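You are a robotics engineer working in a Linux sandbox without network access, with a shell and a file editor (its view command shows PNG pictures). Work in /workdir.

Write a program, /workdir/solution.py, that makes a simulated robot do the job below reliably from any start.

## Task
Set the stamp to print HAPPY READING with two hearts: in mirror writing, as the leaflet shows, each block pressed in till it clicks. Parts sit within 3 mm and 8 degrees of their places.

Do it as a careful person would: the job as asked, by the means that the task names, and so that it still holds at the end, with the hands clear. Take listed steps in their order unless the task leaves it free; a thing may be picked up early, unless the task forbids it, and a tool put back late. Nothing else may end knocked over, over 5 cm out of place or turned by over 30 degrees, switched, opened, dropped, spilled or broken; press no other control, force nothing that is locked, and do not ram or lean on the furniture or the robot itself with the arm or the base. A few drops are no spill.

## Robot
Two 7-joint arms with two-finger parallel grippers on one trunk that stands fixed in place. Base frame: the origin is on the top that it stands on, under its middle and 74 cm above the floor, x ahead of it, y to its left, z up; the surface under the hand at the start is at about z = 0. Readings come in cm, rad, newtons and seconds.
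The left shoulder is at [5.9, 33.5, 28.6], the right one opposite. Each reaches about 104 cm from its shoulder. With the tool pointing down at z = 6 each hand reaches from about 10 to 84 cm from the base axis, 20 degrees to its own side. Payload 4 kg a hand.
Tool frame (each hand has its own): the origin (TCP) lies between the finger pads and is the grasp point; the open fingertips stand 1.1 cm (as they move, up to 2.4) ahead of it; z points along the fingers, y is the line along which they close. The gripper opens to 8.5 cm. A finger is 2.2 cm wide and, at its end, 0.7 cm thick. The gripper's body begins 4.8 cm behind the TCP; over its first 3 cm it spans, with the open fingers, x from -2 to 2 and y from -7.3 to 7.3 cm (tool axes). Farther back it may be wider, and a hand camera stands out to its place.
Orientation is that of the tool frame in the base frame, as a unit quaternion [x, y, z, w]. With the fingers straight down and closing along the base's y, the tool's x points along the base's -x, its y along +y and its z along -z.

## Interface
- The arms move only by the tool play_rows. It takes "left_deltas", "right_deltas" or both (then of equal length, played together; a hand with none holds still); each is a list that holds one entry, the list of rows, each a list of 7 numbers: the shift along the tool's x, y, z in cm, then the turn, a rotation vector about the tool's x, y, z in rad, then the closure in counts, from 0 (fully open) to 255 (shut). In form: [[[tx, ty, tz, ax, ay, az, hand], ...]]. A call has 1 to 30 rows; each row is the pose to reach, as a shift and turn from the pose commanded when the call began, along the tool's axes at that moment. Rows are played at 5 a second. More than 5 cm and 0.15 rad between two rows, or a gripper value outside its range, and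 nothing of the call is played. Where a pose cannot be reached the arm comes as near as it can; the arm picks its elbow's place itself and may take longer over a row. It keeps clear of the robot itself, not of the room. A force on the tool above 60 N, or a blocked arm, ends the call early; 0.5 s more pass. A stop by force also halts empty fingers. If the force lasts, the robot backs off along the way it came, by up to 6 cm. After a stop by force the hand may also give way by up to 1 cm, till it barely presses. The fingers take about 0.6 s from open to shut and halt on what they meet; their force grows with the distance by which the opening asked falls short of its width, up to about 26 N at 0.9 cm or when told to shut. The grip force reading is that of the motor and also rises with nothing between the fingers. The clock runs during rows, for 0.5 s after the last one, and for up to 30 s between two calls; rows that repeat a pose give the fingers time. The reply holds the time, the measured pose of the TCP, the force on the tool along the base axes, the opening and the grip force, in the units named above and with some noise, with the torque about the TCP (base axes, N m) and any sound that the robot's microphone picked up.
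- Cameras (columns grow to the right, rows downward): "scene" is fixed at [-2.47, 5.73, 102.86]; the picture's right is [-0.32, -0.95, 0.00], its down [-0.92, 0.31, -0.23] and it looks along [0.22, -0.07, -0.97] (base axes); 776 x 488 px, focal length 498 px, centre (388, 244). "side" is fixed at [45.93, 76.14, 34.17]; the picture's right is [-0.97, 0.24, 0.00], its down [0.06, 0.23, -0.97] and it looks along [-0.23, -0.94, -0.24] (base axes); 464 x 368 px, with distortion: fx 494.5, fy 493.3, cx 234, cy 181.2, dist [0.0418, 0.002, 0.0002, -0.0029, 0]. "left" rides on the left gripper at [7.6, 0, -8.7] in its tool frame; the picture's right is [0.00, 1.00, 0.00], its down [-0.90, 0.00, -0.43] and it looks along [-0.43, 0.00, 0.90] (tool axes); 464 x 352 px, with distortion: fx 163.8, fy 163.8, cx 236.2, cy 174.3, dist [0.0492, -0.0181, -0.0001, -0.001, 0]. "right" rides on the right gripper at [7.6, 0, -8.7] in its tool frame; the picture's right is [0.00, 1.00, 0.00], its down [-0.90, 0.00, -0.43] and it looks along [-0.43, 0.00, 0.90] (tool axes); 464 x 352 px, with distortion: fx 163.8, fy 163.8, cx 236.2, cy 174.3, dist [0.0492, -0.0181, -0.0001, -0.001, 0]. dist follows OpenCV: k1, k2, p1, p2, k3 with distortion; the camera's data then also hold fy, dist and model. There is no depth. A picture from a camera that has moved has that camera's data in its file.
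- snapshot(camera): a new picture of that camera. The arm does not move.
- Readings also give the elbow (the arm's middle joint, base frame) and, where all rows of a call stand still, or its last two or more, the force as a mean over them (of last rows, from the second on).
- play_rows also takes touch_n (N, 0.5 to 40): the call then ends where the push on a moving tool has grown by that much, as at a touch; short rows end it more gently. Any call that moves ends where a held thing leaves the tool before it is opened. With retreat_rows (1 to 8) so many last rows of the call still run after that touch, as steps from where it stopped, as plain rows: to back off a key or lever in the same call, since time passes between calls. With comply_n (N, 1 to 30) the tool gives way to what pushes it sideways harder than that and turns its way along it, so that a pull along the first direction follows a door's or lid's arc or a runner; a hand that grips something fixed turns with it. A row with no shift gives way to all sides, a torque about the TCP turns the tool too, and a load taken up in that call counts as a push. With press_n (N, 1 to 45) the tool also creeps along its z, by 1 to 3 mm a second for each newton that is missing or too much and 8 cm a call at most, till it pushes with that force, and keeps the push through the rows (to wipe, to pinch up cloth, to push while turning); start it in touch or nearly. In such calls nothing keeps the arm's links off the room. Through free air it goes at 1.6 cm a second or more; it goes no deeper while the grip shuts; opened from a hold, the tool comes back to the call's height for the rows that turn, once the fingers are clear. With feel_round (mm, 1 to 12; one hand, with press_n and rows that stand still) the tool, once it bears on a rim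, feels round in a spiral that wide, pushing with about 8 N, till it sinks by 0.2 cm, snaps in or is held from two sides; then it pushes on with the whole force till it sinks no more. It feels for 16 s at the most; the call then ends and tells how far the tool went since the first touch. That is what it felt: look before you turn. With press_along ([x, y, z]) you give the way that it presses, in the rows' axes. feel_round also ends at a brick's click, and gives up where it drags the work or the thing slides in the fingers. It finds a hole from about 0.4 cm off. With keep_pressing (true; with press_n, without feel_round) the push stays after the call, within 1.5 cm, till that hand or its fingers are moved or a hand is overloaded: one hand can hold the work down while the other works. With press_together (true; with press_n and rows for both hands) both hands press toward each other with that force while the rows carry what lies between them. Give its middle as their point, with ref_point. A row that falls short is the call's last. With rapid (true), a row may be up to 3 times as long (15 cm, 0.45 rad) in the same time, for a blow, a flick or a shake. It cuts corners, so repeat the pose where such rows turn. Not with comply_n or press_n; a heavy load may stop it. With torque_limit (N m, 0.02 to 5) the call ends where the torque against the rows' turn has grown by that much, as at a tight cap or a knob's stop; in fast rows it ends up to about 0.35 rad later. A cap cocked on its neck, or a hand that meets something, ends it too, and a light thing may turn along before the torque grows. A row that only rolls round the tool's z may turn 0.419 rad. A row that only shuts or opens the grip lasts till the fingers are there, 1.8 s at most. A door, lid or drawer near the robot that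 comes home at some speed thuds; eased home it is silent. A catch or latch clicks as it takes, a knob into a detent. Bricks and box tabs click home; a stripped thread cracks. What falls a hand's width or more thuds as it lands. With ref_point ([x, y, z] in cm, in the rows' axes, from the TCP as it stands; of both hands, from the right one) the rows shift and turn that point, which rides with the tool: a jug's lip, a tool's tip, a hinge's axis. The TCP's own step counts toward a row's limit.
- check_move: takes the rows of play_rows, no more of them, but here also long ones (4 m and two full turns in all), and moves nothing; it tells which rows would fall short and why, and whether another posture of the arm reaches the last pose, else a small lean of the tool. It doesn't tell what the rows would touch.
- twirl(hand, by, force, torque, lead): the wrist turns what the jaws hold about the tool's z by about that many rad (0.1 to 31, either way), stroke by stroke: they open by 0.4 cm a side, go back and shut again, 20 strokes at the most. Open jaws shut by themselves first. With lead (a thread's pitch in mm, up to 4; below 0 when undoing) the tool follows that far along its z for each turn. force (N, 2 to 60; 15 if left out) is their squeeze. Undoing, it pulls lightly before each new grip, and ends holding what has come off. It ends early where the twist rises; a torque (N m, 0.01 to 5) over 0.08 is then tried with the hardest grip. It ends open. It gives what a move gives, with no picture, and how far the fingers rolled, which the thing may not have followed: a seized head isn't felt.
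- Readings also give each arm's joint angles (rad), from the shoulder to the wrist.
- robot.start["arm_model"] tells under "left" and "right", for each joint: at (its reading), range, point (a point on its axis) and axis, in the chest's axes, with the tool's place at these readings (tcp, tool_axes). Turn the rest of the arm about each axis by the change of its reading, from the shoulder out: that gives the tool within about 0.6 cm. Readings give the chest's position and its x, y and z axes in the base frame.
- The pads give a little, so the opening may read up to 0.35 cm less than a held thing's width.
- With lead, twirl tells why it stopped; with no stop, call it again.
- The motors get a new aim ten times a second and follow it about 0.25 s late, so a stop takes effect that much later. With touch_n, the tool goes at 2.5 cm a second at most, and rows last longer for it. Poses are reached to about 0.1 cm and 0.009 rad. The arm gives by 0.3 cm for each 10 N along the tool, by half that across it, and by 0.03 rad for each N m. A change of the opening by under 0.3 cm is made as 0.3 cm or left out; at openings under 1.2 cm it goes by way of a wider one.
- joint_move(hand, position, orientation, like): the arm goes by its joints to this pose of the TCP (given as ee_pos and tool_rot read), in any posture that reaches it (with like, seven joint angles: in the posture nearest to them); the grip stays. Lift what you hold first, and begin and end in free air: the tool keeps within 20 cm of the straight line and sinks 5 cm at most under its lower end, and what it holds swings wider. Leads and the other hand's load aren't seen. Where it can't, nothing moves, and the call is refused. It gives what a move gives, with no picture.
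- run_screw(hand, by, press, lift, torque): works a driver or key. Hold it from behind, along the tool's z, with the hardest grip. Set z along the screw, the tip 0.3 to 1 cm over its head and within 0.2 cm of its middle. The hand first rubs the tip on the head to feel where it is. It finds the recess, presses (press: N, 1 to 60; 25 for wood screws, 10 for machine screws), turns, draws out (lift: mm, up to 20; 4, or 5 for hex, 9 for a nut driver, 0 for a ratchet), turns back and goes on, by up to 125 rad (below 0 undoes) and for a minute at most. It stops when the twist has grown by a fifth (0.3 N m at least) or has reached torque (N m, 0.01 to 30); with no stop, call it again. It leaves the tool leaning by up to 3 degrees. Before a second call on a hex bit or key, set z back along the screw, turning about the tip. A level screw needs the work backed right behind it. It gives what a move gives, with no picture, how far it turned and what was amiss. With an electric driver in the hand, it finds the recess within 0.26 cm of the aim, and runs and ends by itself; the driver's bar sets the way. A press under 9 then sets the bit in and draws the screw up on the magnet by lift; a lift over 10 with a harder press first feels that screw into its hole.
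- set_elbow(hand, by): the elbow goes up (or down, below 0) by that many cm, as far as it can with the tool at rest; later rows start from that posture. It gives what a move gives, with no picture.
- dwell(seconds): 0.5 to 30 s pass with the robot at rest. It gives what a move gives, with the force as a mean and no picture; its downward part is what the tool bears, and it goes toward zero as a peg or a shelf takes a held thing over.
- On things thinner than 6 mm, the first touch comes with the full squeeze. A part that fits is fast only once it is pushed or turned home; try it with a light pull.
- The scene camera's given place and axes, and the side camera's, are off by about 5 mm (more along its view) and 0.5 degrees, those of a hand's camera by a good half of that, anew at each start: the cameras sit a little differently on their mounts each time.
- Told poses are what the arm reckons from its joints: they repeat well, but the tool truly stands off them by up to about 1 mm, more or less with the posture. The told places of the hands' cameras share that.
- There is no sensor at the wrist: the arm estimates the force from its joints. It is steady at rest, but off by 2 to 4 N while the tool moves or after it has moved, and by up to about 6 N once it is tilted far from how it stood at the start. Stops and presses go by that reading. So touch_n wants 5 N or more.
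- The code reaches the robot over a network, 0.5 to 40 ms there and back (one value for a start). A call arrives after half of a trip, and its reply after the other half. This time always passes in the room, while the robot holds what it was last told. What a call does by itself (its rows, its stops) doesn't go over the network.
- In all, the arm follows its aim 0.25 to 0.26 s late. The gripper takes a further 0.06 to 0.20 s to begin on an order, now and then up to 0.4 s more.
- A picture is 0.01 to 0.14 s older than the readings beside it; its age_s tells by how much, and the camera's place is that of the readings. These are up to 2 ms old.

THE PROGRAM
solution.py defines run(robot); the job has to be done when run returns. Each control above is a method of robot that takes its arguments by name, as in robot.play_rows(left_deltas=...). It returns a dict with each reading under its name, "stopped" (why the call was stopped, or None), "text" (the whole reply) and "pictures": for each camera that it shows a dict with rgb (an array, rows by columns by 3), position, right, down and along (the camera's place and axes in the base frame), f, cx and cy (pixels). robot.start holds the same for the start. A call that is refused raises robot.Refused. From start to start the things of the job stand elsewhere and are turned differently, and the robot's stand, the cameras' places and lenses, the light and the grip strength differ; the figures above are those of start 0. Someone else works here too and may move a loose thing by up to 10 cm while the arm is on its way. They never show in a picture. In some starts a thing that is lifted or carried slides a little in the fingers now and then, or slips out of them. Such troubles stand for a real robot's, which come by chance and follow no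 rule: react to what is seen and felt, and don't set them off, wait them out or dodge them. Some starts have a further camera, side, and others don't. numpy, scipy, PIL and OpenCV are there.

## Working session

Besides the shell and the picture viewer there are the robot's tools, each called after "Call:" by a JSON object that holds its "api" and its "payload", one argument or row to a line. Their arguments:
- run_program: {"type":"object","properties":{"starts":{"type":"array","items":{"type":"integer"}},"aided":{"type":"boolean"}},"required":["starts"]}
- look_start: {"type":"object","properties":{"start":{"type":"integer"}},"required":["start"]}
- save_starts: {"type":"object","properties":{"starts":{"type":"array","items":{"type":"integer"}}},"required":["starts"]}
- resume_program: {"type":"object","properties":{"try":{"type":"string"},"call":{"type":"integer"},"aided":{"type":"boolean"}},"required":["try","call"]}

Start 0 reads:
clock: 0.0
left_ee_pos: [43.01, 16.38, 34.53]
left_tool_rot: [-0.002, 1.0, -0.001, 0.001]
left_ft_force: [0.0, 0.0, 0.0]
left_ft_torque: [0.0, 0.0, 0.0]
left_width: 8.51
left_finger_force: 0.1
left_joint angles: [-0.195, 0.33, -0.866, 1.457, 0.251, 1.466, 2.47]
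left_elbow: [18.8, 36.3, 68.5]
right_ee_pos: [42.11, -18.35, 31.39]
right_tool_rot: [0.0, 1.0, 0.0, -0.001]
right_ft_force: [0.0, 0.0, 0.0]
right_ft_torque: [0.0, 0.0, 0.0]
right_width: 8.51
right_finger_force: 0.1
right_joint angles: [-0.115, 0.26, -0.642, 1.59, 0.159, 1.344, 2.595]
right_elbow: [16.3, -34.9, 69.3]
chest position: [0.0, 0.01, 28.57]
chest axes: [[1.0, 0.0004, 0.0], [-0.0004, 1.0, 0.0], [0.0, 0.0, 1.0]]
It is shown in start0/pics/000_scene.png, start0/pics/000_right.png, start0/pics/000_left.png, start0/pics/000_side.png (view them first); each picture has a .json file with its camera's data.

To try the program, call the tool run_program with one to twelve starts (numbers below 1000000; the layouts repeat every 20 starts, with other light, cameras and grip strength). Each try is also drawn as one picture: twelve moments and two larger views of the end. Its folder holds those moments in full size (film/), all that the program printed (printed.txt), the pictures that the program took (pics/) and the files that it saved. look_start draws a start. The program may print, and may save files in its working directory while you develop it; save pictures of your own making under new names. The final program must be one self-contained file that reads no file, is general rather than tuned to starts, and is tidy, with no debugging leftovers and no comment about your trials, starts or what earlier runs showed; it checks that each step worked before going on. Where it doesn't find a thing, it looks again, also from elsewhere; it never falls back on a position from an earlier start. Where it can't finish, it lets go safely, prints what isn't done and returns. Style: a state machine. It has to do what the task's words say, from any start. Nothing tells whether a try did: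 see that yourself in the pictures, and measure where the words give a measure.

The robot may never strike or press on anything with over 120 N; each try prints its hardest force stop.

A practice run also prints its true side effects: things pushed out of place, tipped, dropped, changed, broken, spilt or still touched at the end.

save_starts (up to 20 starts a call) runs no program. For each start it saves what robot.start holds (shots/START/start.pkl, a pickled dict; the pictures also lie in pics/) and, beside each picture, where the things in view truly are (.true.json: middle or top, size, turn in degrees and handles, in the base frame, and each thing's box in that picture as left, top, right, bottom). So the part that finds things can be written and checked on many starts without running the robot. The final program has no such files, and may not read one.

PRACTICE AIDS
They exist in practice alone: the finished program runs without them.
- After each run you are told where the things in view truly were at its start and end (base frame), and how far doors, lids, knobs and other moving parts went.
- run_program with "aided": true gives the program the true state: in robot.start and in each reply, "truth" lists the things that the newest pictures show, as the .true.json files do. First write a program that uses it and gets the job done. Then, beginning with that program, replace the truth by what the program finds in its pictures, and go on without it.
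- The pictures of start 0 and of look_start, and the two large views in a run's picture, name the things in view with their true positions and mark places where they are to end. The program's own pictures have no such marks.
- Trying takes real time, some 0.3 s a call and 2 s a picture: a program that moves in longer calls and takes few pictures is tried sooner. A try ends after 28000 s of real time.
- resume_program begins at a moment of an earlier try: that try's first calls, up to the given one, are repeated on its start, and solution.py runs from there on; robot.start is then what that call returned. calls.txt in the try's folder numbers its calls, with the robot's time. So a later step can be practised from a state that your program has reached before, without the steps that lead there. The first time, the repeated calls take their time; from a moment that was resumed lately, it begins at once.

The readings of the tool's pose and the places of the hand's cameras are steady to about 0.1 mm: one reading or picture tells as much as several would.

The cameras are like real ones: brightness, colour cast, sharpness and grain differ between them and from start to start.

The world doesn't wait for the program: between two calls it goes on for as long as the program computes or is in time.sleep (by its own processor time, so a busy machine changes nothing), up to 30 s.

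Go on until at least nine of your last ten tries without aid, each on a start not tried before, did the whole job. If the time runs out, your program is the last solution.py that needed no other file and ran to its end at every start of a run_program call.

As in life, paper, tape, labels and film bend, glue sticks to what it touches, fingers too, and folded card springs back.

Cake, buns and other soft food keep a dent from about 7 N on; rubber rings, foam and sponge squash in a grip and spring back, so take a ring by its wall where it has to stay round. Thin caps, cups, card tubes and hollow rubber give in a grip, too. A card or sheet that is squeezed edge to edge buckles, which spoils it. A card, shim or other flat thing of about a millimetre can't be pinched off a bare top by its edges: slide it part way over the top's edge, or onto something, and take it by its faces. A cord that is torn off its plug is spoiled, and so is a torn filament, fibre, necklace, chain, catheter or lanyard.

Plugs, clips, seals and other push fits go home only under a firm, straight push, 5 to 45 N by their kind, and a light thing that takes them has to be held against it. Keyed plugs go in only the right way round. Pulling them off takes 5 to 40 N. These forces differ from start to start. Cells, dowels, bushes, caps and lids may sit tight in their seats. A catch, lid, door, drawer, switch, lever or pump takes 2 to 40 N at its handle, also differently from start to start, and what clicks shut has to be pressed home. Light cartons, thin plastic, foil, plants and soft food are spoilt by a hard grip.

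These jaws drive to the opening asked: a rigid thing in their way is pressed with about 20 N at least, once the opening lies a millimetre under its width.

```bash
cd /workdir; ls -laR . | head -50; cat start0/pics/*.json | head -150; nproc; free -g; python3 -V
```

```text
.:
total 16
drwxr-xr-x  4 agent agent 4096 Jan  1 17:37 .
drwxr-xr-x 22 root  root  4096 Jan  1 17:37 ..
drwxr-xr-x  2 agent agent 4096 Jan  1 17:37 pics
drwxr-xr-x  3 agent agent 4096 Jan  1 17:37 start0

./pics:
total 8
drwxr-xr-x 2 agent agent 4096 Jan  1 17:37 .
drwxr-xr-x 4 agent agent 4096 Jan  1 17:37 ..

./start0:
total 12
drwxr-xr-x 3 agent agent 4096 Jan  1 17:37 .
drwxr-xr-x 4 agent agent 4096 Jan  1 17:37 ..
drwxr-xr-x 2 agent agent 4096 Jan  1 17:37 pics

./start0/pics:
total 1208
drwxr-xr-x 2 agent agent   4096 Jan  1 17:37 .
drwxr-xr-x 3 agent agent   4096 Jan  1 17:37 ..
-rw-r--r-- 1 agent agent    272 Jan  1  1970 000_left.json
-rw-r--r-- 1 agent agent 210279 Jan  1  1970 000_left.png
-rw-r--r-- 1 agent agent    270 Jan  1  1970 000_right.json
-rw-r--r-- 1 agent agent 214254 Jan  1  1970 000_right.png
-rw-r--r-- 1 agent agent    193 Jan  1  1970 000_scene.json
-rw-r--r-- 1 agent agent 516071 Jan  1  1970 000_scene.png
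-rw-r--r-- 1 agent agent    270 Jan  1  1970 000_side.json
-rw-r--r-- 1 agent agent 265198 Jan  1  1970 000_side.png
{"position": [35.42, 16.43, 43.09], "right": [-0.0032, 1.0, -0.0005], "down": [0.9017, 0.0031, 0.4323], "along": [0.4323, 0.0009, -0.9017], "f": 163.8, "cx": 236.2, "cy": 174.3, "fy": 163.8, "dist": [0.0492, -0.0181, -0.0001, -0.001, 0], "model": "radial", "age_s": 0.097}{"position": [34.5, -18.32, 40.09], "right": [-0.0004, 1.0, 0.0006], "down": [0.9031, 0.0001, 0.4294], "along": [0.4294, 0.0007, -0.9031], "f": 163.8, "cx": 236.2, "cy": 174.3, "fy": 163.8, "dist": [0.0492, -0.0181, -0.0001, -0.001, 0], "model": "radial", "age_s": 0.09}{"position": [-2.47, 5.73, 102.86], "right": [-0.3198, -0.9475, 0.0], "down": [-0.9214, 0.311, -0.2333], "along": [0.221, -0.0746, -0.9724], "f": 497.9, "cx": 388.0, "cy": 244.0, "age_s": 0.09}{"position": [45.93, 76.14, 34.17], "right": [-0.9704, 0.2413, 0.0], "down": [0.0584, 0.235, -0.9702], "along": [-0.2341, -0.9416, -0.2422], "f": 494.5, "cx": 234.0, "cy": 181.2, "fy": 493.3, "dist": [0.0418, 0.002, 0.0002, -0.0029, 0], "model": "radial", "age_s": 0.11}2
               total        used        free      shared  buff/cache   available
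Mem:               3           0           3           0           0           3
Swap:              0           0           0
Python 3.13.15
```

View /workdir/start0/pics/000_scene.png

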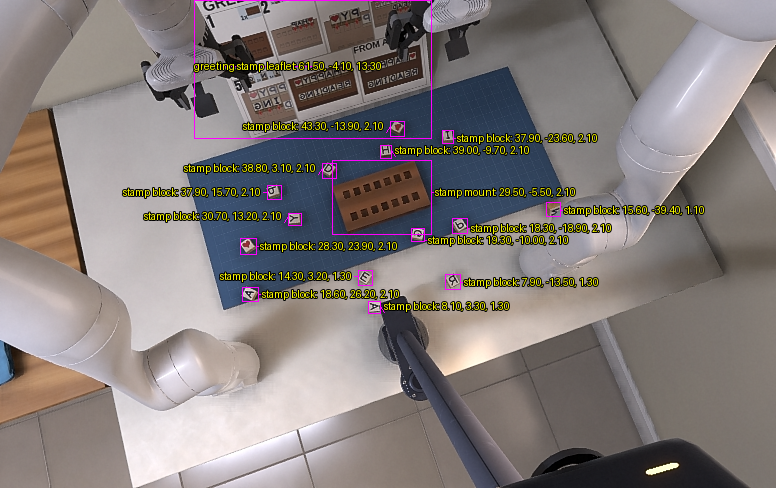

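View /workdir/start0/pics/000_right.png

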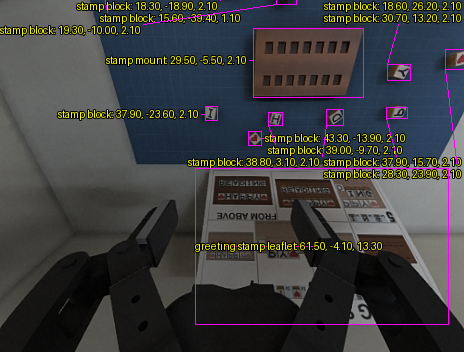

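View /workdir/start0/pics/000_left.png

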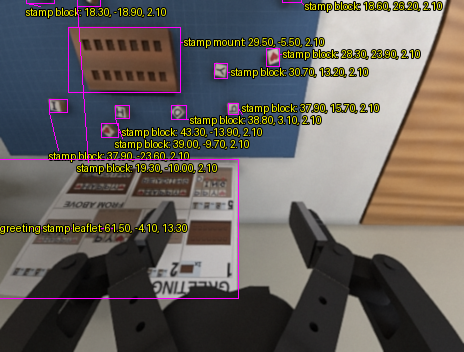

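View /workdir/start0/pics/000_side.png

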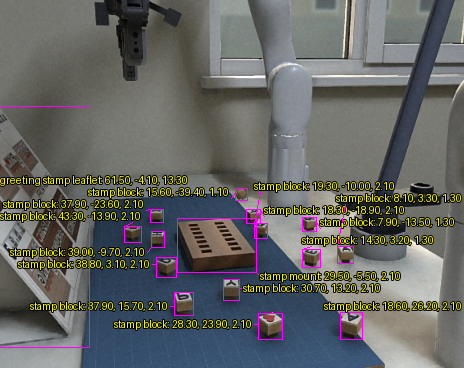

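Call:
{"api": "save_starts", "payload": {
  "starts": [0,1,2,3,4,5,6,7,8,9,10,11,12,13,14,15,16,17,18,19]
}}

```text
shots/0: start.pkl, pics/000_scene.true.json, pics/000_right.true.json, pics/000_left.true.json, pics/000_side.true.json
shots/1: start.pkl, pics/000_scene.true.json, pics/000_right.true.json, pics/000_left.true.json, pics/000_side.true.json
shots/2: start.pkl, pics/000_scene.true.json, pics/000_right.true.json, pics/000_left.true.json, pics/000_side.true.json
shots/3: start.pkl, pics/000_scene.true.json, pics/000_right.true.json, pics/000_left.true.json, pics/000_side.true.json
shots/4: start.pkl, pics/000_scene.true.json, pics/000_right.true.json, pics/000_left.true.json, pics/000_side.true.json
shots/5: start.pkl, pics/000_scene.true.json, pics/000_right.true.json, pics/000_left.true.json, pics/000_side.true.json
shots/6: start.pkl, pics/000_scene.true.json, pics/000_right.true.json, pics/000_left.true.json, pics/000_side.true.json
shots/7: start.pkl, pics/000_scene.true.json, pics/000_right.true.json, pics/000_left.true.json, pics/000_side.true.json
shots/8: start.pkl, pics/000_scene.true.json, pics/000_right.true.json, pics/000_left.true.json, pics/000_side.true.json
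shots/9: start.pkl, pics/000_scene.true.json, pics/000_right.true.json, pics/000_left.true.json, pics/000_side.true.json
shots/10: start.pkl, pics/000_scene.true.json, pics/000_right.true.json, pics/000_left.true.json, pics/000_side.true.json
shots/11: start.pkl, pics/000_scene.true.json, pics/000_right.true.json, pics/000_left.true.json, pics/000_side.true.json
shots/12: start.pkl, pics/000_scene.true.json, pics/000_right.true.json, pics/000_left.true.json, pics/000_side.true.json
shots/13: start.pkl, pics/000_scene.true.json, pics/000_right.true.json, pics/000_left.true.json, pics/000_side.true.json
shots/14: start.pkl, pics/000_scene.true.json, pics/000_right.true.json, pics/000_left.true.json, pics/000_side.true.json
shots/15: start.pkl, pics/000_scene.true.json, pics/000_right.true.json, pics/000_left.true.json, pics/000_side.true.json
shots/16: start.pkl, pics/000_scene.true.json, pics/000_right.true.json, pics/000_left.true.json, pics/000_side.true.json
shots/17: start.pkl, pics/000_scene.true.json, pics/000_right.true.json, pics/000_left.true.json, pics/000_side.true.json
shots/18: start.pkl, pics/000_scene.true.json, pics/000_right.true.json, pics/000_left.true.json, pics/000_side.true.json
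shots/19: start.pkl, pics/000_scene.true.json, pics/000_right.true.json, pics/000_left.true.json, pics/000_side.true.json
```

```bash
cd /workdir; ls -R shots | head -40; cat shots/0/pics/*scene*.true.json; pip list 2>/dev/null
```

```text
shots:
0
1
10
11
12
13
14
15
16
17
18
19
2
3
4
5
6
7
8
9

shots/0:
pics
start.pkl

shots/0/pics:
000_left.json
000_left.png
000_left.true.json
000_right.json
000_right.png
000_right.true.json
000_scene.json
000_scene.png
000_scene.true.json
000_side.json
000_side.png
000_side.true.json

{"time_s": 0.0, "things": [{"name": "stamp mount", "centre": [29.5, -5.5, 2.1], "size": [18.4, 10.4, 2.6], "yaw": -90.0, "tilt": 0, "foot_top_z": [0.8, 3.4], "box": [332, 160, 431, 234]}, {"name": "stamp block", "centre": [43.3, -13.9, 2.1], "size": [2.1, 2.3, 2.5], "yaw": 131.0, "tilt": 0, "foot_top_z": [0.8, 3.3], "box": [390, 121, 404, 136]}, {"name": "stamp block", "centre": [39.0, -9.7, 2.1], "size": [2.1, 2.3, 2.5], "yaw": 79.0, "tilt": 0, "foot_top_z": [0.8, 3.3], "box": [380, 145, 391, 158]}, {"name": "stamp block", "centre": [18.6, 26.2, 2.1], "size": [2.1, 2.3, 2.5], "yaw": -44.0, "tilt": 0, "foot_top_z": [0.8, 3.3], "box": [242, 287, 258, 301]}, {"name": "stamp block", "centre": [37.9, 15.7, 2.1], "size": [2.1, 2.3, 2.5], "yaw": 1.0, "tilt": 0, "foot_top_z": [0.8, 3.3], "box": [267, 185, 281, 199]}, {"name": "stamp block", "centre": [18.3, -18.9, 2.1], "size": [2.1, 2.3, 2.5], "yaw": 101.0, "tilt": 0, "foot_top_z": [0.8, 3.3], "box": [452, 218, 467, 233]}, {"name": "stamp block", "centre": [30.7, 13.2, 2.1], "size": [2.1, 2.3, 2.5], "yaw": -12.0, "tilt": 0, "foot_top_z": [0.8, 3.3], "box": [288, 213, 301, 225]}, {"name": "stamp block", "centre": [28.3, 23.9, 2.1], "size": [2.1, 2.3, 2.5], "yaw": -72.0, "tilt": 0, "foot_top_z": [0.8, 3.3], "box":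 [240, 238, 256, 254]}, {"name": "stamp block", "centre": [7.9, -13.5, 1.3], "size": [2.1, 2.3, 2.5], "yaw": -81.0, "tilt": 0, "foot_top_z": [0.0, 2.5], "box": [445, 274, 460, 289]}, {"name": "stamp block", "centre": [14.3, 3.2, 1.3], "size": [2.1, 2.3, 2.5], "yaw": 40.0, "tilt": 0, "foot_top_z": [0.0, 2.5], "box": [358, 270, 372, 285]}, {"name": "stamp block", "centre": [8.1, 3.3, 1.3], "size": [2.1, 2.3, 2.5], "yaw": 166.0, "tilt": 0, "foot_top_z": [0.0, 2.5], "box": [368, 301, 380, 313]}, {"name": "stamp block", "centre": [38.8, 3.1, 2.1], "size": [2.1, 2.3, 2.5], "yaw": 39.0, "tilt": 0, "foot_top_z": [0.8, 3.3], "box": [322, 163, 336, 178]}, {"name": "stamp block", "centre": [37.9, -23.6, 2.1], "size": [2.1, 2.3, 2.5], "yaw": 77.0, "tilt": 0, "foot_top_z": [0.8, 3.3], "box": [442, 130, 453, 143]}, {"name": "stamp block", "centre": [15.6, -39.4, 1.1], "size": [2.1, 2.3, 2.5], "yaw": 1.0, "tilt": 60, "foot_top_z": [-0.4, 2.7], "box": [546, 202, 560, 216]}, {"name": "stamp block", "centre": [19.3, -10.0, 2.1], "size": [2.1, 2.3, 2.5], "yaw": -29.0, "tilt": 0, "foot_top_z": [0.8, 3.3], "box": [411, 228, 424, 241]}, {"name": "greeting stamp leaflet", "centre": [61.5, -4.1, 13.3], "size": [42.0, 19.3, 26.5], "yaw": -91.0, "tilt": 0, "foot_top_z": [0.0, 26.5], "box": [194, 0, 431, 138]}]}
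```

```bash
cd /workdir; python3 -c "
import pickle,json,numpy as np
s=pickle.load(open('shots/0/start.pkl','rb'))
for k,v in s.items():
    if k=='pictures':
        for c,p in v.items(): print(c,{a:(b.shape if hasattr(b,'shape') else b) for a,b in p.items()})
    else: print(k,repr(v))
for i in range(20):
    s=pickle.load(open(f'shots/{i}/start.pkl','rb'))
    t=json.load(open(f'shots/{i}/pics/000_scene.true.json'))
    print('==',i,s['left_ee_pos'],s['right_ee_pos'],s['chest position'],s['pictures']['scene']['position'],s['pictures']['scene']['f'],s['pictures']['scene']['rgb'].shape, s['pictures']['left']['f'],s['pictures']['left']['rgb'].shape)
    for o in t['things']:
        if o['name']!='stamp block' or o['tilt']: print('   ',o)
    print('   ',[(o['centre'][0],o['centre'][1],o['foot_top_z'][0]) for o in t['things'] if o['name']=='stamp block'])
"; python3 -c "
import cv2,scipy,PIL,numpy;print(cv2.__version__,scipy.__version__,PIL.__version__,numpy.__version__)"; python3 -c "import matplotlib; print(matplotlib.__version__)"; fc-list | head
```

```text
stopped None
text 'clock: 0.0\nleft_ee_pos: [43.01, 16.38, 34.53]\nleft_tool_rot: [-0.002, 1.0, -0.001, 0.001]\nleft_ft_force: [0.0, 0.0, 0.0]\nleft_ft_torque: [0.0, 0.0, 0.0]\nleft_width: 8.51\nleft_finger_force: 0.1\nleft_joint angles: [-0.195, 0.33, -0.866, 1.457, 0.251, 1.466, 2.47]\nleft_elbow: [18.8, 36.3, 68.5]\nright_ee_pos: [42.11, -18.35, 31.39]\nright_tool_rot: [0.0, 1.0, 0.0, -0.001]\nright_ft_force: [0.0, 0.0, 0.0]\nright_ft_torque: [0.0, 0.0, 0.0]\nright_width: 8.51\nright_finger_force: 0.1\nright_joint angles: [-0.115, 0.26, -0.642, 1.59, 0.159, 1.344, 2.595]\nright_elbow: [16.3, -34.9, 69.3]\nchest position: [0.0, 0.01, 28.57]\nchest axes: [[1.0, 0.0004, 0.0], [-0.0004, 1.0, 0.0], [0.0, 0.0, 1.0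]]'
clock 0.0
left_ee_pos [43.01, 16.38, 34.53]
left_tool_rot [-0.002, 1.0, -0.001, 0.001]
left_ft_force [0.0, 0.0, 0.0]
left_ft_torque [0.0, 0.0, 0.0]
left_width 8.51
left_finger_force 0.1
left_joint angles [-0.195, 0.33, -0.866, 1.457, 0.251, 1.466, 2.47]
left_elbow [18.8, 36.3, 68.5]
right_ee_pos [42.11, -18.35, 31.39]
right_tool_rot [0.0, 1.0, 0.0, -0.001]
right_ft_force [0.0, 0.0, 0.0]
right_ft_torque [0.0, 0.0, 0.0]
right_width 8.51
right_finger_force 0.1
right_joint angles [-0.115, 0.26, -0.642, 1.59, 0.159, 1.344, 2.595]
right_elbow [16.3, -34.9, 69.3]
chest position [0.0, 0.01, 28.57]
chest axes [[1.0, 0.0004, 0.0], [-0.0004, 1.0, 0.0], [0.0, 0.0, 1.0]]
scene {'position': (3,), 'right': (3,), 'down': (3,), 'along': (3,), 'f': 497.9, 'cx': 388.0, 'cy': 244.0, 'age_s': 0.09, 'rgb': (488, 776, 3)}
right {'position': (3,), 'right': (3,), 'down': (3,), 'along': (3,), 'f': 163.8, 'cx': 236.2, 'cy': 174.3, 'fy': 163.8, 'dist': (5,), 'model': 'radial', 'age_s': 0.09, 'rgb': (352, 464, 3)}
left {'position': (3,), 'right': (3,), 'down': (3,), 'along': (3,), 'f': 163.8, 'cx': 236.2, 'cy': 174.3, 'fy': 163.8, 'dist': (5,), 'model': 'radial', 'age_s': 0.097, 'rgb': (352, 464, 3)}
side {'position': (3,), 'right': (3,), 'down': (3,), 'along': (3,), 'f': 494.5, 'cx': 234.0, 'cy': 181.2, 'fy': 493.3, 'dist': (5,), 'model': 'radial', 'age_s': 0.11, 'rgb': (368, 464, 3)}
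arm_model {'left': {'at': [-0.19565, 0.33057, -0.86568, 1.4577, 0.25168, 1.4659, 2.47051], 'range': [[-3.05433, 3.05433], [-2.19911, 2.19911], [-3.05433, 3.05433], [0.03491, 2.53073], [-3.05433, 3.05433], [-2.04204, 2.04204], [-3.05433, 3.05433]], 'point': [[6.0, 33.0, -12.83], [5.9, 33.53, 0.0], [12.47, 35.48, 19.9], [18.8, 36.31, 39.96], [34.7, 22.96, 37.98], [42.95, 16.42, 36.9], [42.98, 16.39, 20.15]], 'axis': [[0.0, 0.0, -1.0], [-0.1944, 0.9809, 0.0], [0.3184, 0.0631, 0.9459], [0.5806, 0.7758, -0.2472], [0.7805, -0.6167, -0.1023], [0.62, 0.7846, 0.0006], [0.0022, -0.001, -1.0]], 'slides': [False, False, False, False, False, False, False], 'tcp': [43.01, 16.37, 5.95], 'tool_axes': [[-1.0, -0.0023, -0.0022], [-0.0023, 1.0, -0.001], [0.0022, -0.001, -1.0]]}, 'right': {'at': [-0.11537, 0.26058, -0.64158, 1.59034, 0.1583, 1.34443, 2.59513], 'range': [[-3.05433, 3.05433], [-2.19911, 2.19911], [-3.05433, 3.05433], [0.03491, 2.53073], [-3.05433, 3.05433], [-2.04204, 2.04204], [-3.05433, 3.05433]], 'point': [[6.0, -33.0, -12.83], [5.94, -33.53, 0.0], [11.25, -34.79, 20.33], [16.33, -34.86, 40.76], [33.37, -23.77, 36.16], [42.19, -18.4, 33.77], [42.16, -18.38, 17.03]], 'axis': [[0.0, 0.0, 1.0], [0.1151, 0.9934, 0.0], [-0.256, 0.0296, -0.9662], [-0.4823, 0.8623, 0.1542], [-0.8326, -0.506, 0.2253], [-0.5192, 0.8547, 0.0007], [0.0012, -0.0001, 1.0]], 'slides': [False, False, False, False, False, False, False], 'tcp': [42.14, -18.38, 2.82], 'tool_axes': [[-1.0, 0.0006, 0.0012], [0.0006, 1.0, 0.0001], [-0.0012, 0.0001, -1.0]]}}
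== 0 [43.01, 16.38, 34.53] [42.11, -18.35, 31.39] [0.0, 0.01, 28.57] [ -2.47   5.73 102.86] 497.9 (488, 776, 3) 163.8 (352, 464, 3)
    {'name': 'stamp mount', 'centre': [29.5, -5.5, 2.1], 'size': [18.4, 10.4, 2.6], 'yaw': -90.0, 'tilt': 0, 'foot_top_z': [0.8, 3.4], 'box': [332, 160, 431, 234]}
    {'name': 'stamp block', 'centre': [15.6, -39.4, 1.1], 'size': [2.1, 2.3, 2.5], 'yaw': 1.0, 'tilt': 60, 'foot_top_z': [-0.4, 2.7], 'box': [546, 202, 560, 216]}
    {'name': 'greeting stamp leaflet', 'centre': [61.5, -4.1, 13.3], 'size': [42.0, 19.3, 26.5], 'yaw': -91.0, 'tilt': 0, 'foot_top_z': [0.0, 26.5], 'box': [194, 0, 431, 138]}
    [(43.3, -13.9, 0.8), (39.0, -9.7, 0.8), (18.6, 26.2, 0.8), (37.9, 15.7, 0.8), (18.3, -18.9, 0.8), (30.7, 13.2, 0.8), (28.3, 23.9, 0.8), (7.9, -13.5, 0.0), (14.3, 3.2, 0.0), (8.1, 3.3, 0.0), (38.8, 3.1, 0.8), (37.9, -23.6, 0.8), (15.6, -39.4, -0.4), (19.3, -10.0, 0.8)]
== 1 [45.91, -3.09, 36.18] [38.81, -38.07, 34.38] [-0.01, 0.01, 28.58] [ -3.28 -24.97 139.12] 670.4 (488, 776, 3) 163.8 (352, 464, 3)
    {'name': 'stamp mount', 'centre': [29.5, -15.5, 2.1], 'size': [18.4, 10.4, 2.6], 'yaw': -90.0, 'tilt': 0, 'foot_top_z': [0.8, 3.4], 'box': [363, 164, 463, 246]}
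    {'name': 'stamp block', 'centre': [14.6, 7.6, 1.1], 'size': [2.1, 2.3, 2.5], 'yaw': 4.0, 'tilt': 90, 'foot_top_z': [0.0, 2.1], 'box': [276, 218, 290, 232]}
    {'name': 'greeting stamp leaflet', 'centre': [62.9, -14.8, 13.3], 'size': [42.0, 19.3, 26.5], 'yaw': -90.0, 'tilt': 0, 'foot_top_z': [0.0, 26.5], 'box': [368, 0, 608, 141]}
    [(39.1, -28.6, 0.8), (39.2, -17.0, 0.8), (24.1, 4.6, 0.8), (40.2, -12.3, 0.8), (21.2, -22.8, 0.8), (41.5, -1.5, 0.8), (8.9, -2.5, 0.0), (14.6, 7.6, 0.0), (9.2, -16.4, 0.0), (20.7, -15.2, 0.8), (33.9, 6.6, 0.8), (43.9, -30.5, 0.8), (25.7, -28.1, 0.8), (13.4, -47.5, 0.0)]
== 2 [42.75, 17.01, 29.47] [47.32, -26.82, 32.67] [-0.0, 0.01, 28.59] [  4.1 -24.7 100.9] 586.3 (488, 776, 3) 163.8 (352, 464, 3)
    {'name': 'stamp mount', 'centre': [34.4, -9.5, 2.1], 'size': [18.4, 10.4, 2.6], 'yaw': -169.0, 'tilt': 0, 'foot_top_z': [0.8, 3.4], 'box': [436, 226, 555, 340]}
    {'name': 'stamp block', 'centre': [12.9, -9.8, 1.3], 'size': [2.1, 2.3, 2.5], 'yaw': 161.0, 'tilt': 180, 'foot_top_z': [0.0, 2.5], 'box': [383, 340, 398, 356]}
    {'name': 'greeting stamp leaflet', 'centre': [61.0, -5.5, 13.3], 'size': [42.0, 19.3, 26.5], 'yaw': -90.0, 'tilt': 0, 'foot_top_z': [0.0, 26.5], 'box': [493, 6, 770, 317]}
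    [(36.7, -21.7, 0.8), (40.8, 7.5, 0.8), (12.7, 20.6, 0.0), (33.6, 15.0, 0.8), (22.8, -28.9, 0.8), (40.1, 15.8, 0.8), (24.9, 29.0, 0.8), (9.8, 7.5, 0.0), (10.3, -8.8, 0.0), (20.1, 24.1, 0.8), (27.7, 8.7, 0.8), (35.5, -26.2, 0.8), (8.1, -24.2, 0.0), (12.9, -9.8, 0.0)]
== 3 [48.59, 24.29, 26.25] [41.12, -20.6, 27.88] [-0.0, 0.01, 28.6] [  4.12   5.9  100.45] 557.2 (488, 776, 3) 163.8 (352, 464, 3)
    {'name': 'stamp mount', 'centre': [29.5, 4.5, 2.1], 'size': [18.4, 10.4, 2.6], 'yaw': -90.0, 'tilt': 0, 'foot_top_z': [0.8, 3.4], 'box': [352, 192, 456, 254]}
    {'name': 'stamp block', 'centre': [15.9, 11.8, 1.1], 'size': [2.1, 2.3, 2.5], 'yaw': -174.0, 'tilt': 90, 'foot_top_z': [0.0, 2.1], 'box': [354, 290, 368, 305]}
    {'name': 'stamp block', 'centre': [13.5, -20.7, 1.3], 'size': [2.1, 2.3, 2.5], 'yaw': 174.0, 'tilt': 180, 'foot_top_z': [0.0, 2.5], 'box': [536, 310, 552, 325]}
    {'name': 'greeting stamp leaflet', 'centre': [62.8, 0.6, 13.3], 'size': [42.0, 19.3, 26.5], 'yaw': -90.0, 'tilt': 0, 'foot_top_z': [0.0, 26.5], 'box': [311, 0, 565, 112]}
    [(42.1, -16.2, 0.8), (43.8, 9.0, 0.8), (20.2, 17.3, 0.8), (39.4, 26.0, 0.8), (24.0, -25.1, 0.8), (35.6, -9.6, 0.8), (15.9, 11.8, 0.0), (28.5, 33.4, 0.8), (25.5, -16.8, 0.8), (17.8, 40.0, 0.8), (43.5, 21.6, 0.8), (38.5, 3.5, 0.8), (13.5, -20.7, 0.0), (14.6, -1.4, 0.0)]
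== 4 [54.13, 5.59, 29.56] [52.09, -42.62, 27.26] [-0.01, -0.0, 28.58] [  7.23  -5.55 103.7 ] 536.7 (488, 776, 3) 163.8 (352, 464, 3)
    {'name': 'stamp mount', 'centre': [34.3, -19.3, 2.1], 'size': [18.4, 10.4, 2.6], 'yaw': 158.0, 'tilt': 0, 'foot_top_z': [0.8, 3.4], 'box': [394, 146, 465, 248]}
    {'name': 'stamp block', 'centre': [9.4, 16.0, 1.2], 'size': [2.1, 2.3, 2.5], 'yaw': -78.0, 'tilt': 90, 'foot_top_z': [0.0, 2.3], 'box': [263, 349, 278, 365]}
    {'name': 'greeting stamp leaflet', 'centre': [57.4, -11.7, 13.3], 'size': [42.0, 19.3, 26.5], 'yaw': -90.0, 'tilt': 0, 'foot_top_z': [0.0, 26.5], 'box': [248, 0, 487, 160]}
    [(25.2, -3.9, 0.8), (23.5, -35.2, 0.8), (22.9, 15.5, 0.8), (38.5, -3.8, 0.8), (14.8, -38.4, 0.8), (30.4, -3.0, 0.8), (9.4, 16.0, 0.0), (19.2, -15.3, 0.8), (19.1, -6.3, 0.8), (6.2, 7.9, 0.0), (35.2, -30.6, 0.8), (28.2, -32.5, 0.8), (5.2, -23.7, 0.0), (18.9, -26.2, 0.8)]
== 5 [43.44, 15.08, 29.26] [47.41, -26.61, 27.12] [0.01, 0.01, 28.58] [  3.07  -4.92 101.26] 557.9 (488, 776, 3) 163.8 (352, 464, 3)
    {'name': 'stamp mount', 'centre': [24.5, -0.5, 2.1], 'size': [18.4, 10.4, 2.6], 'yaw': -90.0, 'tilt': 0, 'foot_top_z': [0.8, 3.4], 'box': [325, 201, 434, 272]}
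    {'name': 'stamp block', 'centre': [9.8, 11.0, 1.2], 'size': [2.1, 2.3, 2.5], 'yaw': -80.0, 'tilt': 90, 'foot_top_z': [0.0, 2.3], 'box': [298, 302, 311, 317]}
    {'name': 'greeting stamp leaflet', 'centre': [56.1, 11.6, 13.3], 'size': [42.0, 19.3, 26.5], 'yaw': -90.0, 'tilt': 0, 'foot_top_z': [0.0, 26.5], 'box': [207, 0, 465, 134]}
    [(31.0, -22.8, 0.8), (33.5, -4.4, 0.8), (21.9, 14.0, 0.8), (28.6, -16.6, 0.8), (23.8, -34.3, 0.8), (34.3, 17.4, 0.8), (9.8, 11.0, 0.0), (21.8, 34.0, 0.8), (19.9, -18.4, 0.8), (2.2, 17.7, 0.0), (36.9, -10.5, 0.8), (36.5, -20.3, 0.8), (23.1, -29.8, 0.8), (15.4, 4.2, 0.8)]
== 6 [46.0, -1.0, 36.24] [49.73, -50.86, 28.42] [-0.0, -0.0, 28.59] [-10.66 -16.58 104.99] 517.7 (488, 776, 3) 163.8 (352, 464, 3)
    {'name': 'stamp mount', 'centre': [28.0, -14.7, 2.1], 'size': [18.4, 10.4, 2.6], 'yaw': -90.0, 'tilt': 0, 'foot_top_z': [0.8, 3.4], 'box': [359, 207, 452, 267]}
    {'name': 'stamp block', 'centre': [15.5, -24.9, 1.2], 'size': [2.1, 2.3, 2.5], 'yaw': -111.0, 'tilt': 90, 'foot_top_z': [0.0, 2.3], 'box': [440, 294, 453, 309]}
    {'name': 'stamp block', 'centre': [13.3, 5.3, 1.3], 'size': [2.1, 2.3, 2.5], 'yaw': -6.0, 'tilt': 180, 'foot_top_z': [0.0, 2.5], 'box': [294, 285, 308, 298]}
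    {'name': 'greeting stamp leaflet', 'centre': [61.7, -6.0, 13.3], 'size': [42.0, 19.3, 26.5], 'yaw': -88.0, 'tilt': 0, 'foot_top_z': [0.0, 26.5], 'box': [285, 0, 499, 147]}
    [(44.3, -10.8, 0.8), (38.9, -20.8, 0.8), (12.9, -2.8, 0.0), (38.6, 4.6, 0.8), (15.5, -24.9, 0.0), (38.3, 9.6, 0.8), (13.3, 5.3, 0.0), (19.1, -13.0, 0.8), (12.9, -17.6, 0.0), (17.7, -5.7, 0.8), (39.2, 16.5, 0.8), (34.7, -26.6, 0.8), (27.5, -39.8, 0.8), (16.1, -31.8, 0.0)]
== 7 [53.9, 6.87, 32.94] [45.39, -29.79, 35.82] [-0.01, 0.01, 28.58] [  7.97   3.53 100.79] 450.1 (488, 776, 3) 163.8 (352, 464, 3)
    {'name': 'stamp mount', 'centre': [31.3, -16.2, 2.1], 'size': [18.4, 10.4, 2.6], 'yaw': -54.0, 'tilt': 0, 'foot_top_z': [0.8, 3.4], 'box': [375, 172, 450, 263]}
    {'name': 'stamp block', 'centre': [12.4, -12.7, 1.3], 'size': [2.1, 2.3, 2.5], 'yaw': -89.0, 'tilt': 180, 'foot_top_z': [0.0, 2.5], 'box': [435, 290, 449, 304]}
    {'name': 'stamp block', 'centre': [15.0, -23.7, 1.1], 'size': [2.1, 2.3, 2.5], 'yaw': -12.0, 'tilt': 90, 'foot_top_z': [0.0, 2.1], 'box': [471, 257, 486, 270]}
    {'name': 'greeting stamp leaflet', 'centre': [62.1, -10.4, 13.3], 'size': [42.0, 19.3, 26.5], 'yaw': -89.0, 'tilt': 0, 'foot_top_z': [0.0, 26.5], 'box': [214, 0, 423, 198]}
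    {'name': 'project board', 'centre': [34.0, -15.5, 0.4], 'size': [76.0, 33.0, 0.8], 'yaw': -90.0, 'tilt': 0, 'foot_top_z': [0.0, 0.8], 'box': [226, 84, 579, 356]}
    [(39.9, -30.7, 0.8), (33.1, -37.4, 0.8), (24.2, 15.8, 0.8), (40.0, 4.8, 0.8), (32.1, 5.3, 0.8), (28.5, 16.9, 0.8), (17.8, 4.9, 0.8), (16.5, -1.3, 0.0), (12.4, -12.7, 0.0), (32.4, 1.0, 0.8), (38.7, -37.4, 0.8), (20.5, -31.4, 0.8), (15.0, -23.7, 0.0)]
== 8 [45.88, 29.19, 34.08] [43.88, -13.76, 26.37] [-0.01, 0.01, 28.57] [-4.84 10.82 97.44] 533.5 (488, 776, 3) 163.8 (352, 464, 3)
    {'name': 'stamp mount', 'centre': [37.9, 1.5, 2.1], 'size': [18.4, 10.4, 2.6], 'yaw': 150.0, 'tilt': 0, 'foot_top_z': [0.8, 3.4], 'box': [385, 137, 476, 241]}
    {'name': 'stamp block', 'centre': [14.5, 22.0, 1.2], 'size': [2.1, 2.3, 2.5], 'yaw': -101.0, 'tilt': 90, 'foot_top_z': [0.0, 2.3], 'box': [318, 304, 332, 320]}
    {'name': 'stamp block', 'centre': [15.0, -1.6, 1.2], 'size': [2.1, 2.3, 2.5], 'yaw': -83.0, 'tilt': 90, 'foot_top_z': [0.0, 2.3], 'box': [448, 297, 461, 313]}
    {'name': 'greeting stamp leaflet', 'centre': [61.0, 4.5, 13.3], 'size': [42.0, 19.3, 26.5], 'yaw': -90.0, 'tilt': 0, 'foot_top_z': [0.0, 26.5], 'box': [291, 0, 534, 136]}
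    [(27.7, -13.0, 0.8), (41.2, -10.6, 0.8), (19.4, 4.9, 0.8), (41.7, 14.5, 0.8), (9.9, -11.5, 0.0), (35.9, 26.7, 0.8), (20.5, 33.0, 0.8), (14.5, 22.0, 0.0), (15.0, -1.6, 0.0), (18.6, 27.6, 0.8), (36.8, 18.3, 0.8), (35.8, -16.2, 0.8), (16.1, -15.1, 0.0), (10.4, -6.5, 0.0)]
== 9 [47.26, 26.87, 25.3] [44.43, -11.79, 28.44] [0.01, 0.01, 28.58] [ 10.75  16.13 104.93] 441.4 (488, 776, 3) 163.8 (352, 464, 3)
    {'name': 'stamp mount', 'centre': [29.5, 4.5, 2.1], 'size': [18.4, 10.4, 2.6], 'yaw': -90.0, 'tilt': 0, 'foot_top_z': [0.8, 3.4], 'box': [307, 146, 390, 235]}
    {'name': 'stamp block', 'centre': [13.1, 15.9, 1.3], 'size': [2.1, 2.3, 2.5], 'yaw': -73.0, 'tilt': 180, 'foot_top_z': [0.0, 2.5], 'box': [371, 265, 383, 277]}
    {'name': 'greeting stamp leaflet', 'centre': [61.4, 8.6, 13.3], 'size': [42.0, 19.3, 26.5], 'yaw': -90.0, 'tilt': 0, 'foot_top_z': [0.0, 26.5], 'box': [102, 0, 316, 223]}
    [(28.2, -14.5, 0.8), (37.4, 1.9, 0.8), (4.9, 19.2, 0.0), (38.9, 12.1, 0.8), (20.2, 6.5, 0.8), (44.0, 2.9, 0.8), (20.1, 38.6, 0.8), (19.5, 22.8, 0.8), (19.3, -2.4, 0.8), (21.7, 11.1, 0.8), (31.8, 18.5, 0.8), (37.8, -10.4, 0.8), (13.1, 15.9, 0.0), (10.1, -21.8, 0.0)]
== 10 [47.05, 45.37, 29.08] [45.58, -6.16, 28.21] [0.01, 0.0, 28.59] [  9.59 -18.45 104.16] 470.8 (488, 776, 3) 163.8 (352, 464, 3)
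    {'name': 'stamp mount', 'centre': [36.0, -5.0, 2.1], 'size': [18.4, 10.4, 2.6], 'yaw': -75.0, 'tilt': 0, 'foot_top_z': [0.8, 3.4], 'box': [421, 269, 515, 363]}
    {'name': 'stamp block', 'centre': [11.4, 38.6, 1.1], 'size': [2.1, 2.3, 2.5], 'yaw': 169.0, 'tilt': 90, 'foot_top_z': [0.0, 2.1], 'box': [284, 196, 295, 209]}
    {'name': 'greeting stamp leaflet', 'centre': [61.5, 6.4, 13.3], 'size': [42.0, 19.3, 26.5], 'yaw': -89.0, 'tilt': 0, 'foot_top_z': [0.0, 26.5], 'box': [455, 83, 670, 323]}
    [(41.1, 18.7, 0.8), (27.5, -17.9, 0.8), (25.4, 25.7, 0.8), (31.3, 11.1, 0.8), (13.2, -12.0, 0.0), (41.6, 24.0, 0.8), (14.1, 11.9, 0.0), (16.2, -0.3, 0.0), (20.2, 11.1, 0.8), (11.4, 38.6, 0.0), (37.0, 22.4, 0.8), (34.0, 17.8, 0.8), (28.8, -28.3, 0.8), (14.3, 4.8, 0.0)]
== 11 [43.66, 14.37, 26.58] [40.13, -22.36, 36.17] [-0.0, -0.0, 28.59] [  3.17  -2.87 106.08] 581.5 (488, 776, 3) 163.8 (352, 464, 3)
    {'name': 'stamp mount', 'centre': [29.5, -5.5, 2.1], 'size': [18.4, 10.4, 2.6], 'yaw': -90.0, 'tilt': 0, 'foot_top_z': [0.8, 3.4], 'box': [328, 172, 437, 246]}
    {'name': 'greeting stamp leaflet', 'centre': [63.0, -6.7, 13.3], 'size': [42.0, 19.3, 26.5], 'yaw': -90.0, 'tilt': 0, 'foot_top_z': [0.0, 26.5], 'box': [226, 0, 474, 110]}
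    [(27.5, -17.2, 0.8), (41.8, -3.9, 0.8), (23.1, 28.1, 0.8), (37.3, -1.1, 0.8), (19.1, -23.7, 0.8), (40.0, 7.7, 0.8), (20.5, -5.7, 0.8), (26.2, 18.8, 0.8), (18.2, -36.6, 0.8), (10.4, -13.3, 0.0), (33.2, -22.5, 0.8), (38.2, -9.8, 0.8), (10.0, -7.6, 0.0), (7.3, -21.5, 0.0)]
== 12 [45.17, 8.87, 28.92] [51.93, -39.01, 30.41] [-0.01, -0.01, 28.59] [  5.82  -2.76 108.02] 528.1 (488, 776, 3) 163.8 (352, 464, 3)
    {'name': 'stamp mount', 'centre': [29.5, -5.5, 2.1], 'size': [18.4, 10.4, 2.6], 'yaw': -90.0, 'tilt': 0, 'foot_top_z': [0.8, 3.4], 'box': [318, 184, 419, 257]}
    {'name': 'stamp block', 'centre': [12.8, -39.2, 1.3], 'size': [2.1, 2.3, 2.5], 'yaw': 22.0, 'tilt': 180, 'foot_top_z': [0.0, 2.5], 'box': [540, 249, 556, 264]}
    {'name': 'greeting stamp leaflet', 'centre': [62.4, -5.8, 13.3], 'size': [42.0, 19.3, 26.5], 'yaw': -92.0, 'tilt': 0, 'foot_top_z': [0.0, 26.5], 'box': [229, 0, 436, 138]}
    [(32.5, 7.7, 0.8), (42.6, -22.3, 0.8), (12.8, -9.6, 0.0), (43.0, 5.5, 0.8), (12.8, -39.2, 0.0), (32.2, 16.1, 0.8), (19.7, 22.9, 0.8), (17.6, 17.8, 0.8), (16.1, 1.6, 0.0), (20.9, -2.5, 0.8), (36.6, 11.1, 0.8), (40.9, -27.7, 0.8), (27.2, -38.3, 0.8), (18.6, -6.9, 0.8)]
== 13 [37.47, -4.05, 27.74] [48.72, -55.03, 26.1] [-0.02, 0.01, 28.57] [ -3.95   1.09 115.09] 603.3 (488, 776, 3) 163.8 (352, 464, 3)
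    {'name': 'stamp mount', 'centre': [24.5, -10.5, 2.1], 'size': [18.4, 10.4, 2.6], 'yaw': -90.0, 'tilt': 0, 'foot_top_z': [0.8, 3.4], 'box': [246, 193, 345, 302]}
    {'name': 'project board', 'centre': [29.0, -10.5, 0.4], 'size': [76.0, 33.0, 0.8], 'yaw': -90.0, 'tilt': 0, 'foot_top_z': [0.0, 0.8], 'box': [115, 48, 437, 458]}
    [(35.3, -30.0, 0.8), (38.5, -17.1, 0.8), (8.4, -14.7, 0.0), (34.2, 11.3, 0.8), (16.6, -39.8, 0.8), (38.2, -9.9, 0.8), (13.3, -17.3, 0.8), (14.0, 21.5, 0.8), (-0.1, -26.6, 0.0), (7.9, 7.5, 0.0), (37.5, -5.8, 0.8), (25.6, -25.4, 0.8), (14.9, -9.2, 0.8), (2.3, -11.9, 0.0)]
== 14 [41.47, 19.85, 32.11] [43.45, -14.86, 31.86] [0.0, -0.01, 28.55] [ 10.75   8.35 103.39] 460.3 (488, 776, 3) 163.8 (352, 464, 3)
    {'name': 'stamp mount', 'centre': [36.4, -11.8, 2.1], 'size': [18.4, 10.4, 2.6], 'yaw': 1.0, 'tilt': 0, 'foot_top_z': [0.8, 3.4], 'box': [402, 128, 473, 219]}
    {'name': 'stamp block', 'centre': [12.8, 29.0, 1.3], 'size': [2.1, 2.3, 2.5], 'yaw': 20.0, 'tilt': 180, 'foot_top_z': [0.0, 2.5], 'box': [286, 323, 301, 337]}
    {'name': 'greeting stamp leaflet', 'centre': [62.7, -10.8, 13.3], 'size': [42.0, 19.3, 26.5], 'yaw': -89.0, 'tilt': 0, 'foot_top_z': [0.0, 26.5], 'box': [281, 0, 494, 138]}
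    [(44.3, -21.1, 0.8), (33.8, -27.7, 0.8), (17.9, 19.0, 0.8), (31.4, 13.5, 0.8), (19.2, -15.8, 0.8), (35.0, 1.5, 0.8), (12.8, 29.0, 0.0), (23.8, -5.0, 0.8), (14.0, -2.3, 0.0), (23.5, 29.2, 0.8), (41.8, -1.8, 0.8), (40.2, 8.8, 0.8), (16.3, -8.1, 0.0), (23.9, -38.4, 0.8)]
== 15 [39.13, 24.13, 34.36] [43.94, -13.56, 32.64] [0.02, -0.01, 28.59] [-9.32 11.63 97.23] 512.3 (488, 776, 3) 163.8 (352, 464, 3)
    {'name': 'stamp mount', 'centre': [28.1, -0.5, 2.1], 'size': [18.4, 10.4, 2.6], 'yaw': -113.0, 'tilt': 0, 'foot_top_z': [0.8, 3.4], 'box': [336, 202, 435, 264]}
    {'name': 'greeting stamp leaflet', 'centre': [62.8, -2.9, 13.3], 'size': [42.0, 19.3, 26.5], 'yaw': -91.0, 'tilt': 0, 'foot_top_z': [0.0, 26.5], 'box': [220, 0, 452, 155]}
    [(40.0, -1.6, 0.8), (27.3, -17.9, 0.8), (21.8, 28.3, 0.8), (36.3, 20.2, 0.8), (26.9, -34.3, 0.8), (41.7, 12.1, 0.8), (18.8, 13.7, 0.8), (16.3, 8.6, 0.0), (11.2, -12.8, 0.0), (14.2, 1.5, 0.0), (37.3, 12.5, 0.8), (39.2, -12.6, 0.8), (16.7, -28.2, 0.0), (18.5, -34.3, 0.8)]
== 16 [35.85, 11.37, 35.5] [48.52, -24.46, 30.78] [-0.01, -0.01, 28.57] [ 3.79 22.62 94.75] 498.7 (488, 776, 3) 163.8 (352, 464, 3)
    {'name': 'stamp mount', 'centre': [24.5, -5.5, 2.1], 'size': [18.4, 10.4, 2.6], 'yaw': -90.0, 'tilt': 0, 'foot_top_z': [0.8, 3.4], 'box': [318, 220, 411, 325]}
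    {'name': 'greeting stamp leaflet', 'centre': [57.3, -9.1, 13.3], 'size': [42.0, 19.3, 26.5], 'yaw': -90.0, 'tilt': 0, 'foot_top_z': [0.0, 26.5], 'box': [151, 21, 331, 294]}
    [(37.4, -25.9, 0.8), (28.4, -24.2, 0.8), (11.5, 8.1, 0.0), (37.5, -6.7, 0.8), (14.1, -14.4, 0.8), (29.7, 13.8, 0.8), (11.0, -1.2, 0.0), (14.9, 23.9, 0.8), (21.6, -21.6, 0.8), (20.7, 25.5, 0.8), (34.7, 15.5, 0.8), (37.8, -14.2, 0.8), (18.4, -39.0, 0.8), (4.3, -12.1, 0.0)]
== 17 [36.66, 8.25, 33.33] [47.16, -27.04, 30.79] [0.01, 0.01, 28.57] [ 0.83  4.18 98.85] 531.1 (488, 776, 3) 163.8 (352, 464, 3)
    {'name': 'stamp mount', 'centre': [38.2, -16.4, 2.1], 'size': [18.4, 10.4, 2.6], 'yaw': -89.0, 'tilt': 0, 'foot_top_z': [0.8, 3.4], 'box': [395, 151, 500, 223]}
    {'name': 'greeting stamp leaflet', 'centre': [61.6, -6.9, 13.3], 'size': [42.0, 19.3, 26.5], 'yaw': -91.0, 'tilt': 0, 'foot_top_z': [0.0, 26.5], 'box': [281, 0, 485, 158]}
    [(29.2, -13.7, 0.8), (30.1, -5.2, 0.8), (26.5, 24.8, 0.8), (38.9, 13.9, 0.8), (3.5, -24.1, 0.0), (27.5, 5.8, 0.8), (25.0, -0.8, 0.8), (15.4, 23.6, 0.0), (19.6, -17.6, 0.8), (12.6, 10.1, 0.0), (43.2, -4.3, 0.8), (37.8, -0.4, 0.8), (22.7, -36.9, 0.8), (16.7, -6.5, 0.0)]
== 18 [45.88, -2.91, 36.19] [41.43, -62.81, 28.03] [0.01, 0.01, 28.59] [ -4.67 -12.34 106.44] 478.4 (488, 776, 3) 163.8 (352, 464, 3)
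    {'name': 'stamp mount', 'centre': [31.7, -18.0, 2.1], 'size': [18.4, 10.4, 2.6], 'yaw': -88.0, 'tilt': 0, 'foot_top_z': [0.8, 3.4], 'box': [367, 176, 450, 225]}
    {'name': 'stamp block', 'centre': [8.6, 8.9, 1.3], 'size': [2.1, 2.3, 2.5], 'yaw': -167.0, 'tilt': 180, 'foot_top_z': [0.0, 2.5], 'box': [281, 297, 294, 309]}
    {'name': 'greeting stamp leaflet', 'centre': [57.0, -15.8, 13.3], 'size': [42.0, 19.3, 26.5], 'yaw': -88.0, 'tilt': 0, 'foot_top_z': [0.0, 26.5], 'box': [298, 8, 505, 145]}
    [(23.1, -16.6, 0.8), (38.3, -34.4, 0.8), (12.8, -16.4, 0.8), (35.6, 6.0, 0.8), (15.3, -31.4, 0.8), (27.3, -1.4, 0.8), (8.6, 8.9, 0.0), (6.9, -5.9, 0.0), (7.8, -19.8, 0.0), (14.5, -9.3, 0.8), (33.9, -35.0, 0.8), (22.1, -31.2, 0.8), (1.8, -14.0, 0.0), (17.8, -25.8, 0.8)]
== 19 [38.39, 25.37, 32.49] [43.84, -13.87, 28.33] [-0.01, -0.02, 28.58] [  8.74   3.7  102.01] 496.7 (488, 776, 3) 163.8 (352, 464, 3)
    {'name': 'stamp mount', 'centre': [29.5, 4.5, 2.1], 'size': [18.4, 10.4, 2.6], 'yaw': -90.0, 'tilt': 0, 'foot_top_z': [0.8, 3.4], 'box': [352, 179, 450, 247]}
    {'name': 'stamp block', 'centre': [14.7, 22.8, 1.1], 'size': [2.1, 2.3, 2.5], 'yaw': -145.0, 'tilt': 90, 'foot_top_z': [0.0, 2.1], 'box': [293, 261, 306, 273]}
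    {'name': 'stamp block', 'centre': [15.7, 12.9, 1.1], 'size': [2.1, 2.3, 2.5], 'yaw': -180.0, 'tilt': 90, 'foot_top_z': [0.0, 2.1], 'box': [342, 265, 354, 278]}
    {'name': 'project board', 'centre': [34.0, 4.5, 0.4], 'size': [76.0, 33.0, 0.8], 'yaw': -90.0, 'tilt': 0, 'foot_top_z': [0.0, 0.8], 'box': [210, 94, 594, 307]}
    [(39.1, 5.9, 0.8), (31.4, -17.4, 0.8), (14.7, 22.8, 0.0), (37.7, 11.1, 0.8), (17.9, -19.0, 0.8), (31.7, 26.2, 0.8), (13.9, 6.4, 0.0), (1.5, 21.2, 0.0), (18.8, -11.8, 0.8), (15.7, 12.9, 0.0), (41.5, 25.1, 0.8), (41.7, -13.2, 0.8), (26.3, -20.9, 0.8), (21.3, 2.7, 0.8)]
4.12.0 1.16.1 12.3.0 2.3.5Traceback (most recent call last):
  File "<string>", line 1, in <module>
    import matplotlib; print(matplotlib.__version__)
    ^^^^^^^^^^^^^^^^^
ModuleNotFoundError: No module named 'matplotlib'
bash: fc-list: command not found
```

```bash
cd /workdir; mkdir -p dev; python3 -c "
import pickle,cv2,numpy as np
for g in range(4):
    ims=[]
    for i in range(g*6,min(20,g*6+6)):
        s=pickle.load(open(f'shots/{i}/start.pkl','rb'))
        im=s['pictures']['scene']['rgb'][:,:,::-1].copy()
        cv2.putText(im,str(i),(5,30),0,1,(0,255,255),2)
        ims.append(im)
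    while len(ims)<6: ims.append(ims[0]*0)
    cv2.imwrite(f'dev/sc{g}.png',np.vstack([np.hstack(ims[k:k+2]) for k in (0,2,4)]))
"
```

```text
(no output)
```

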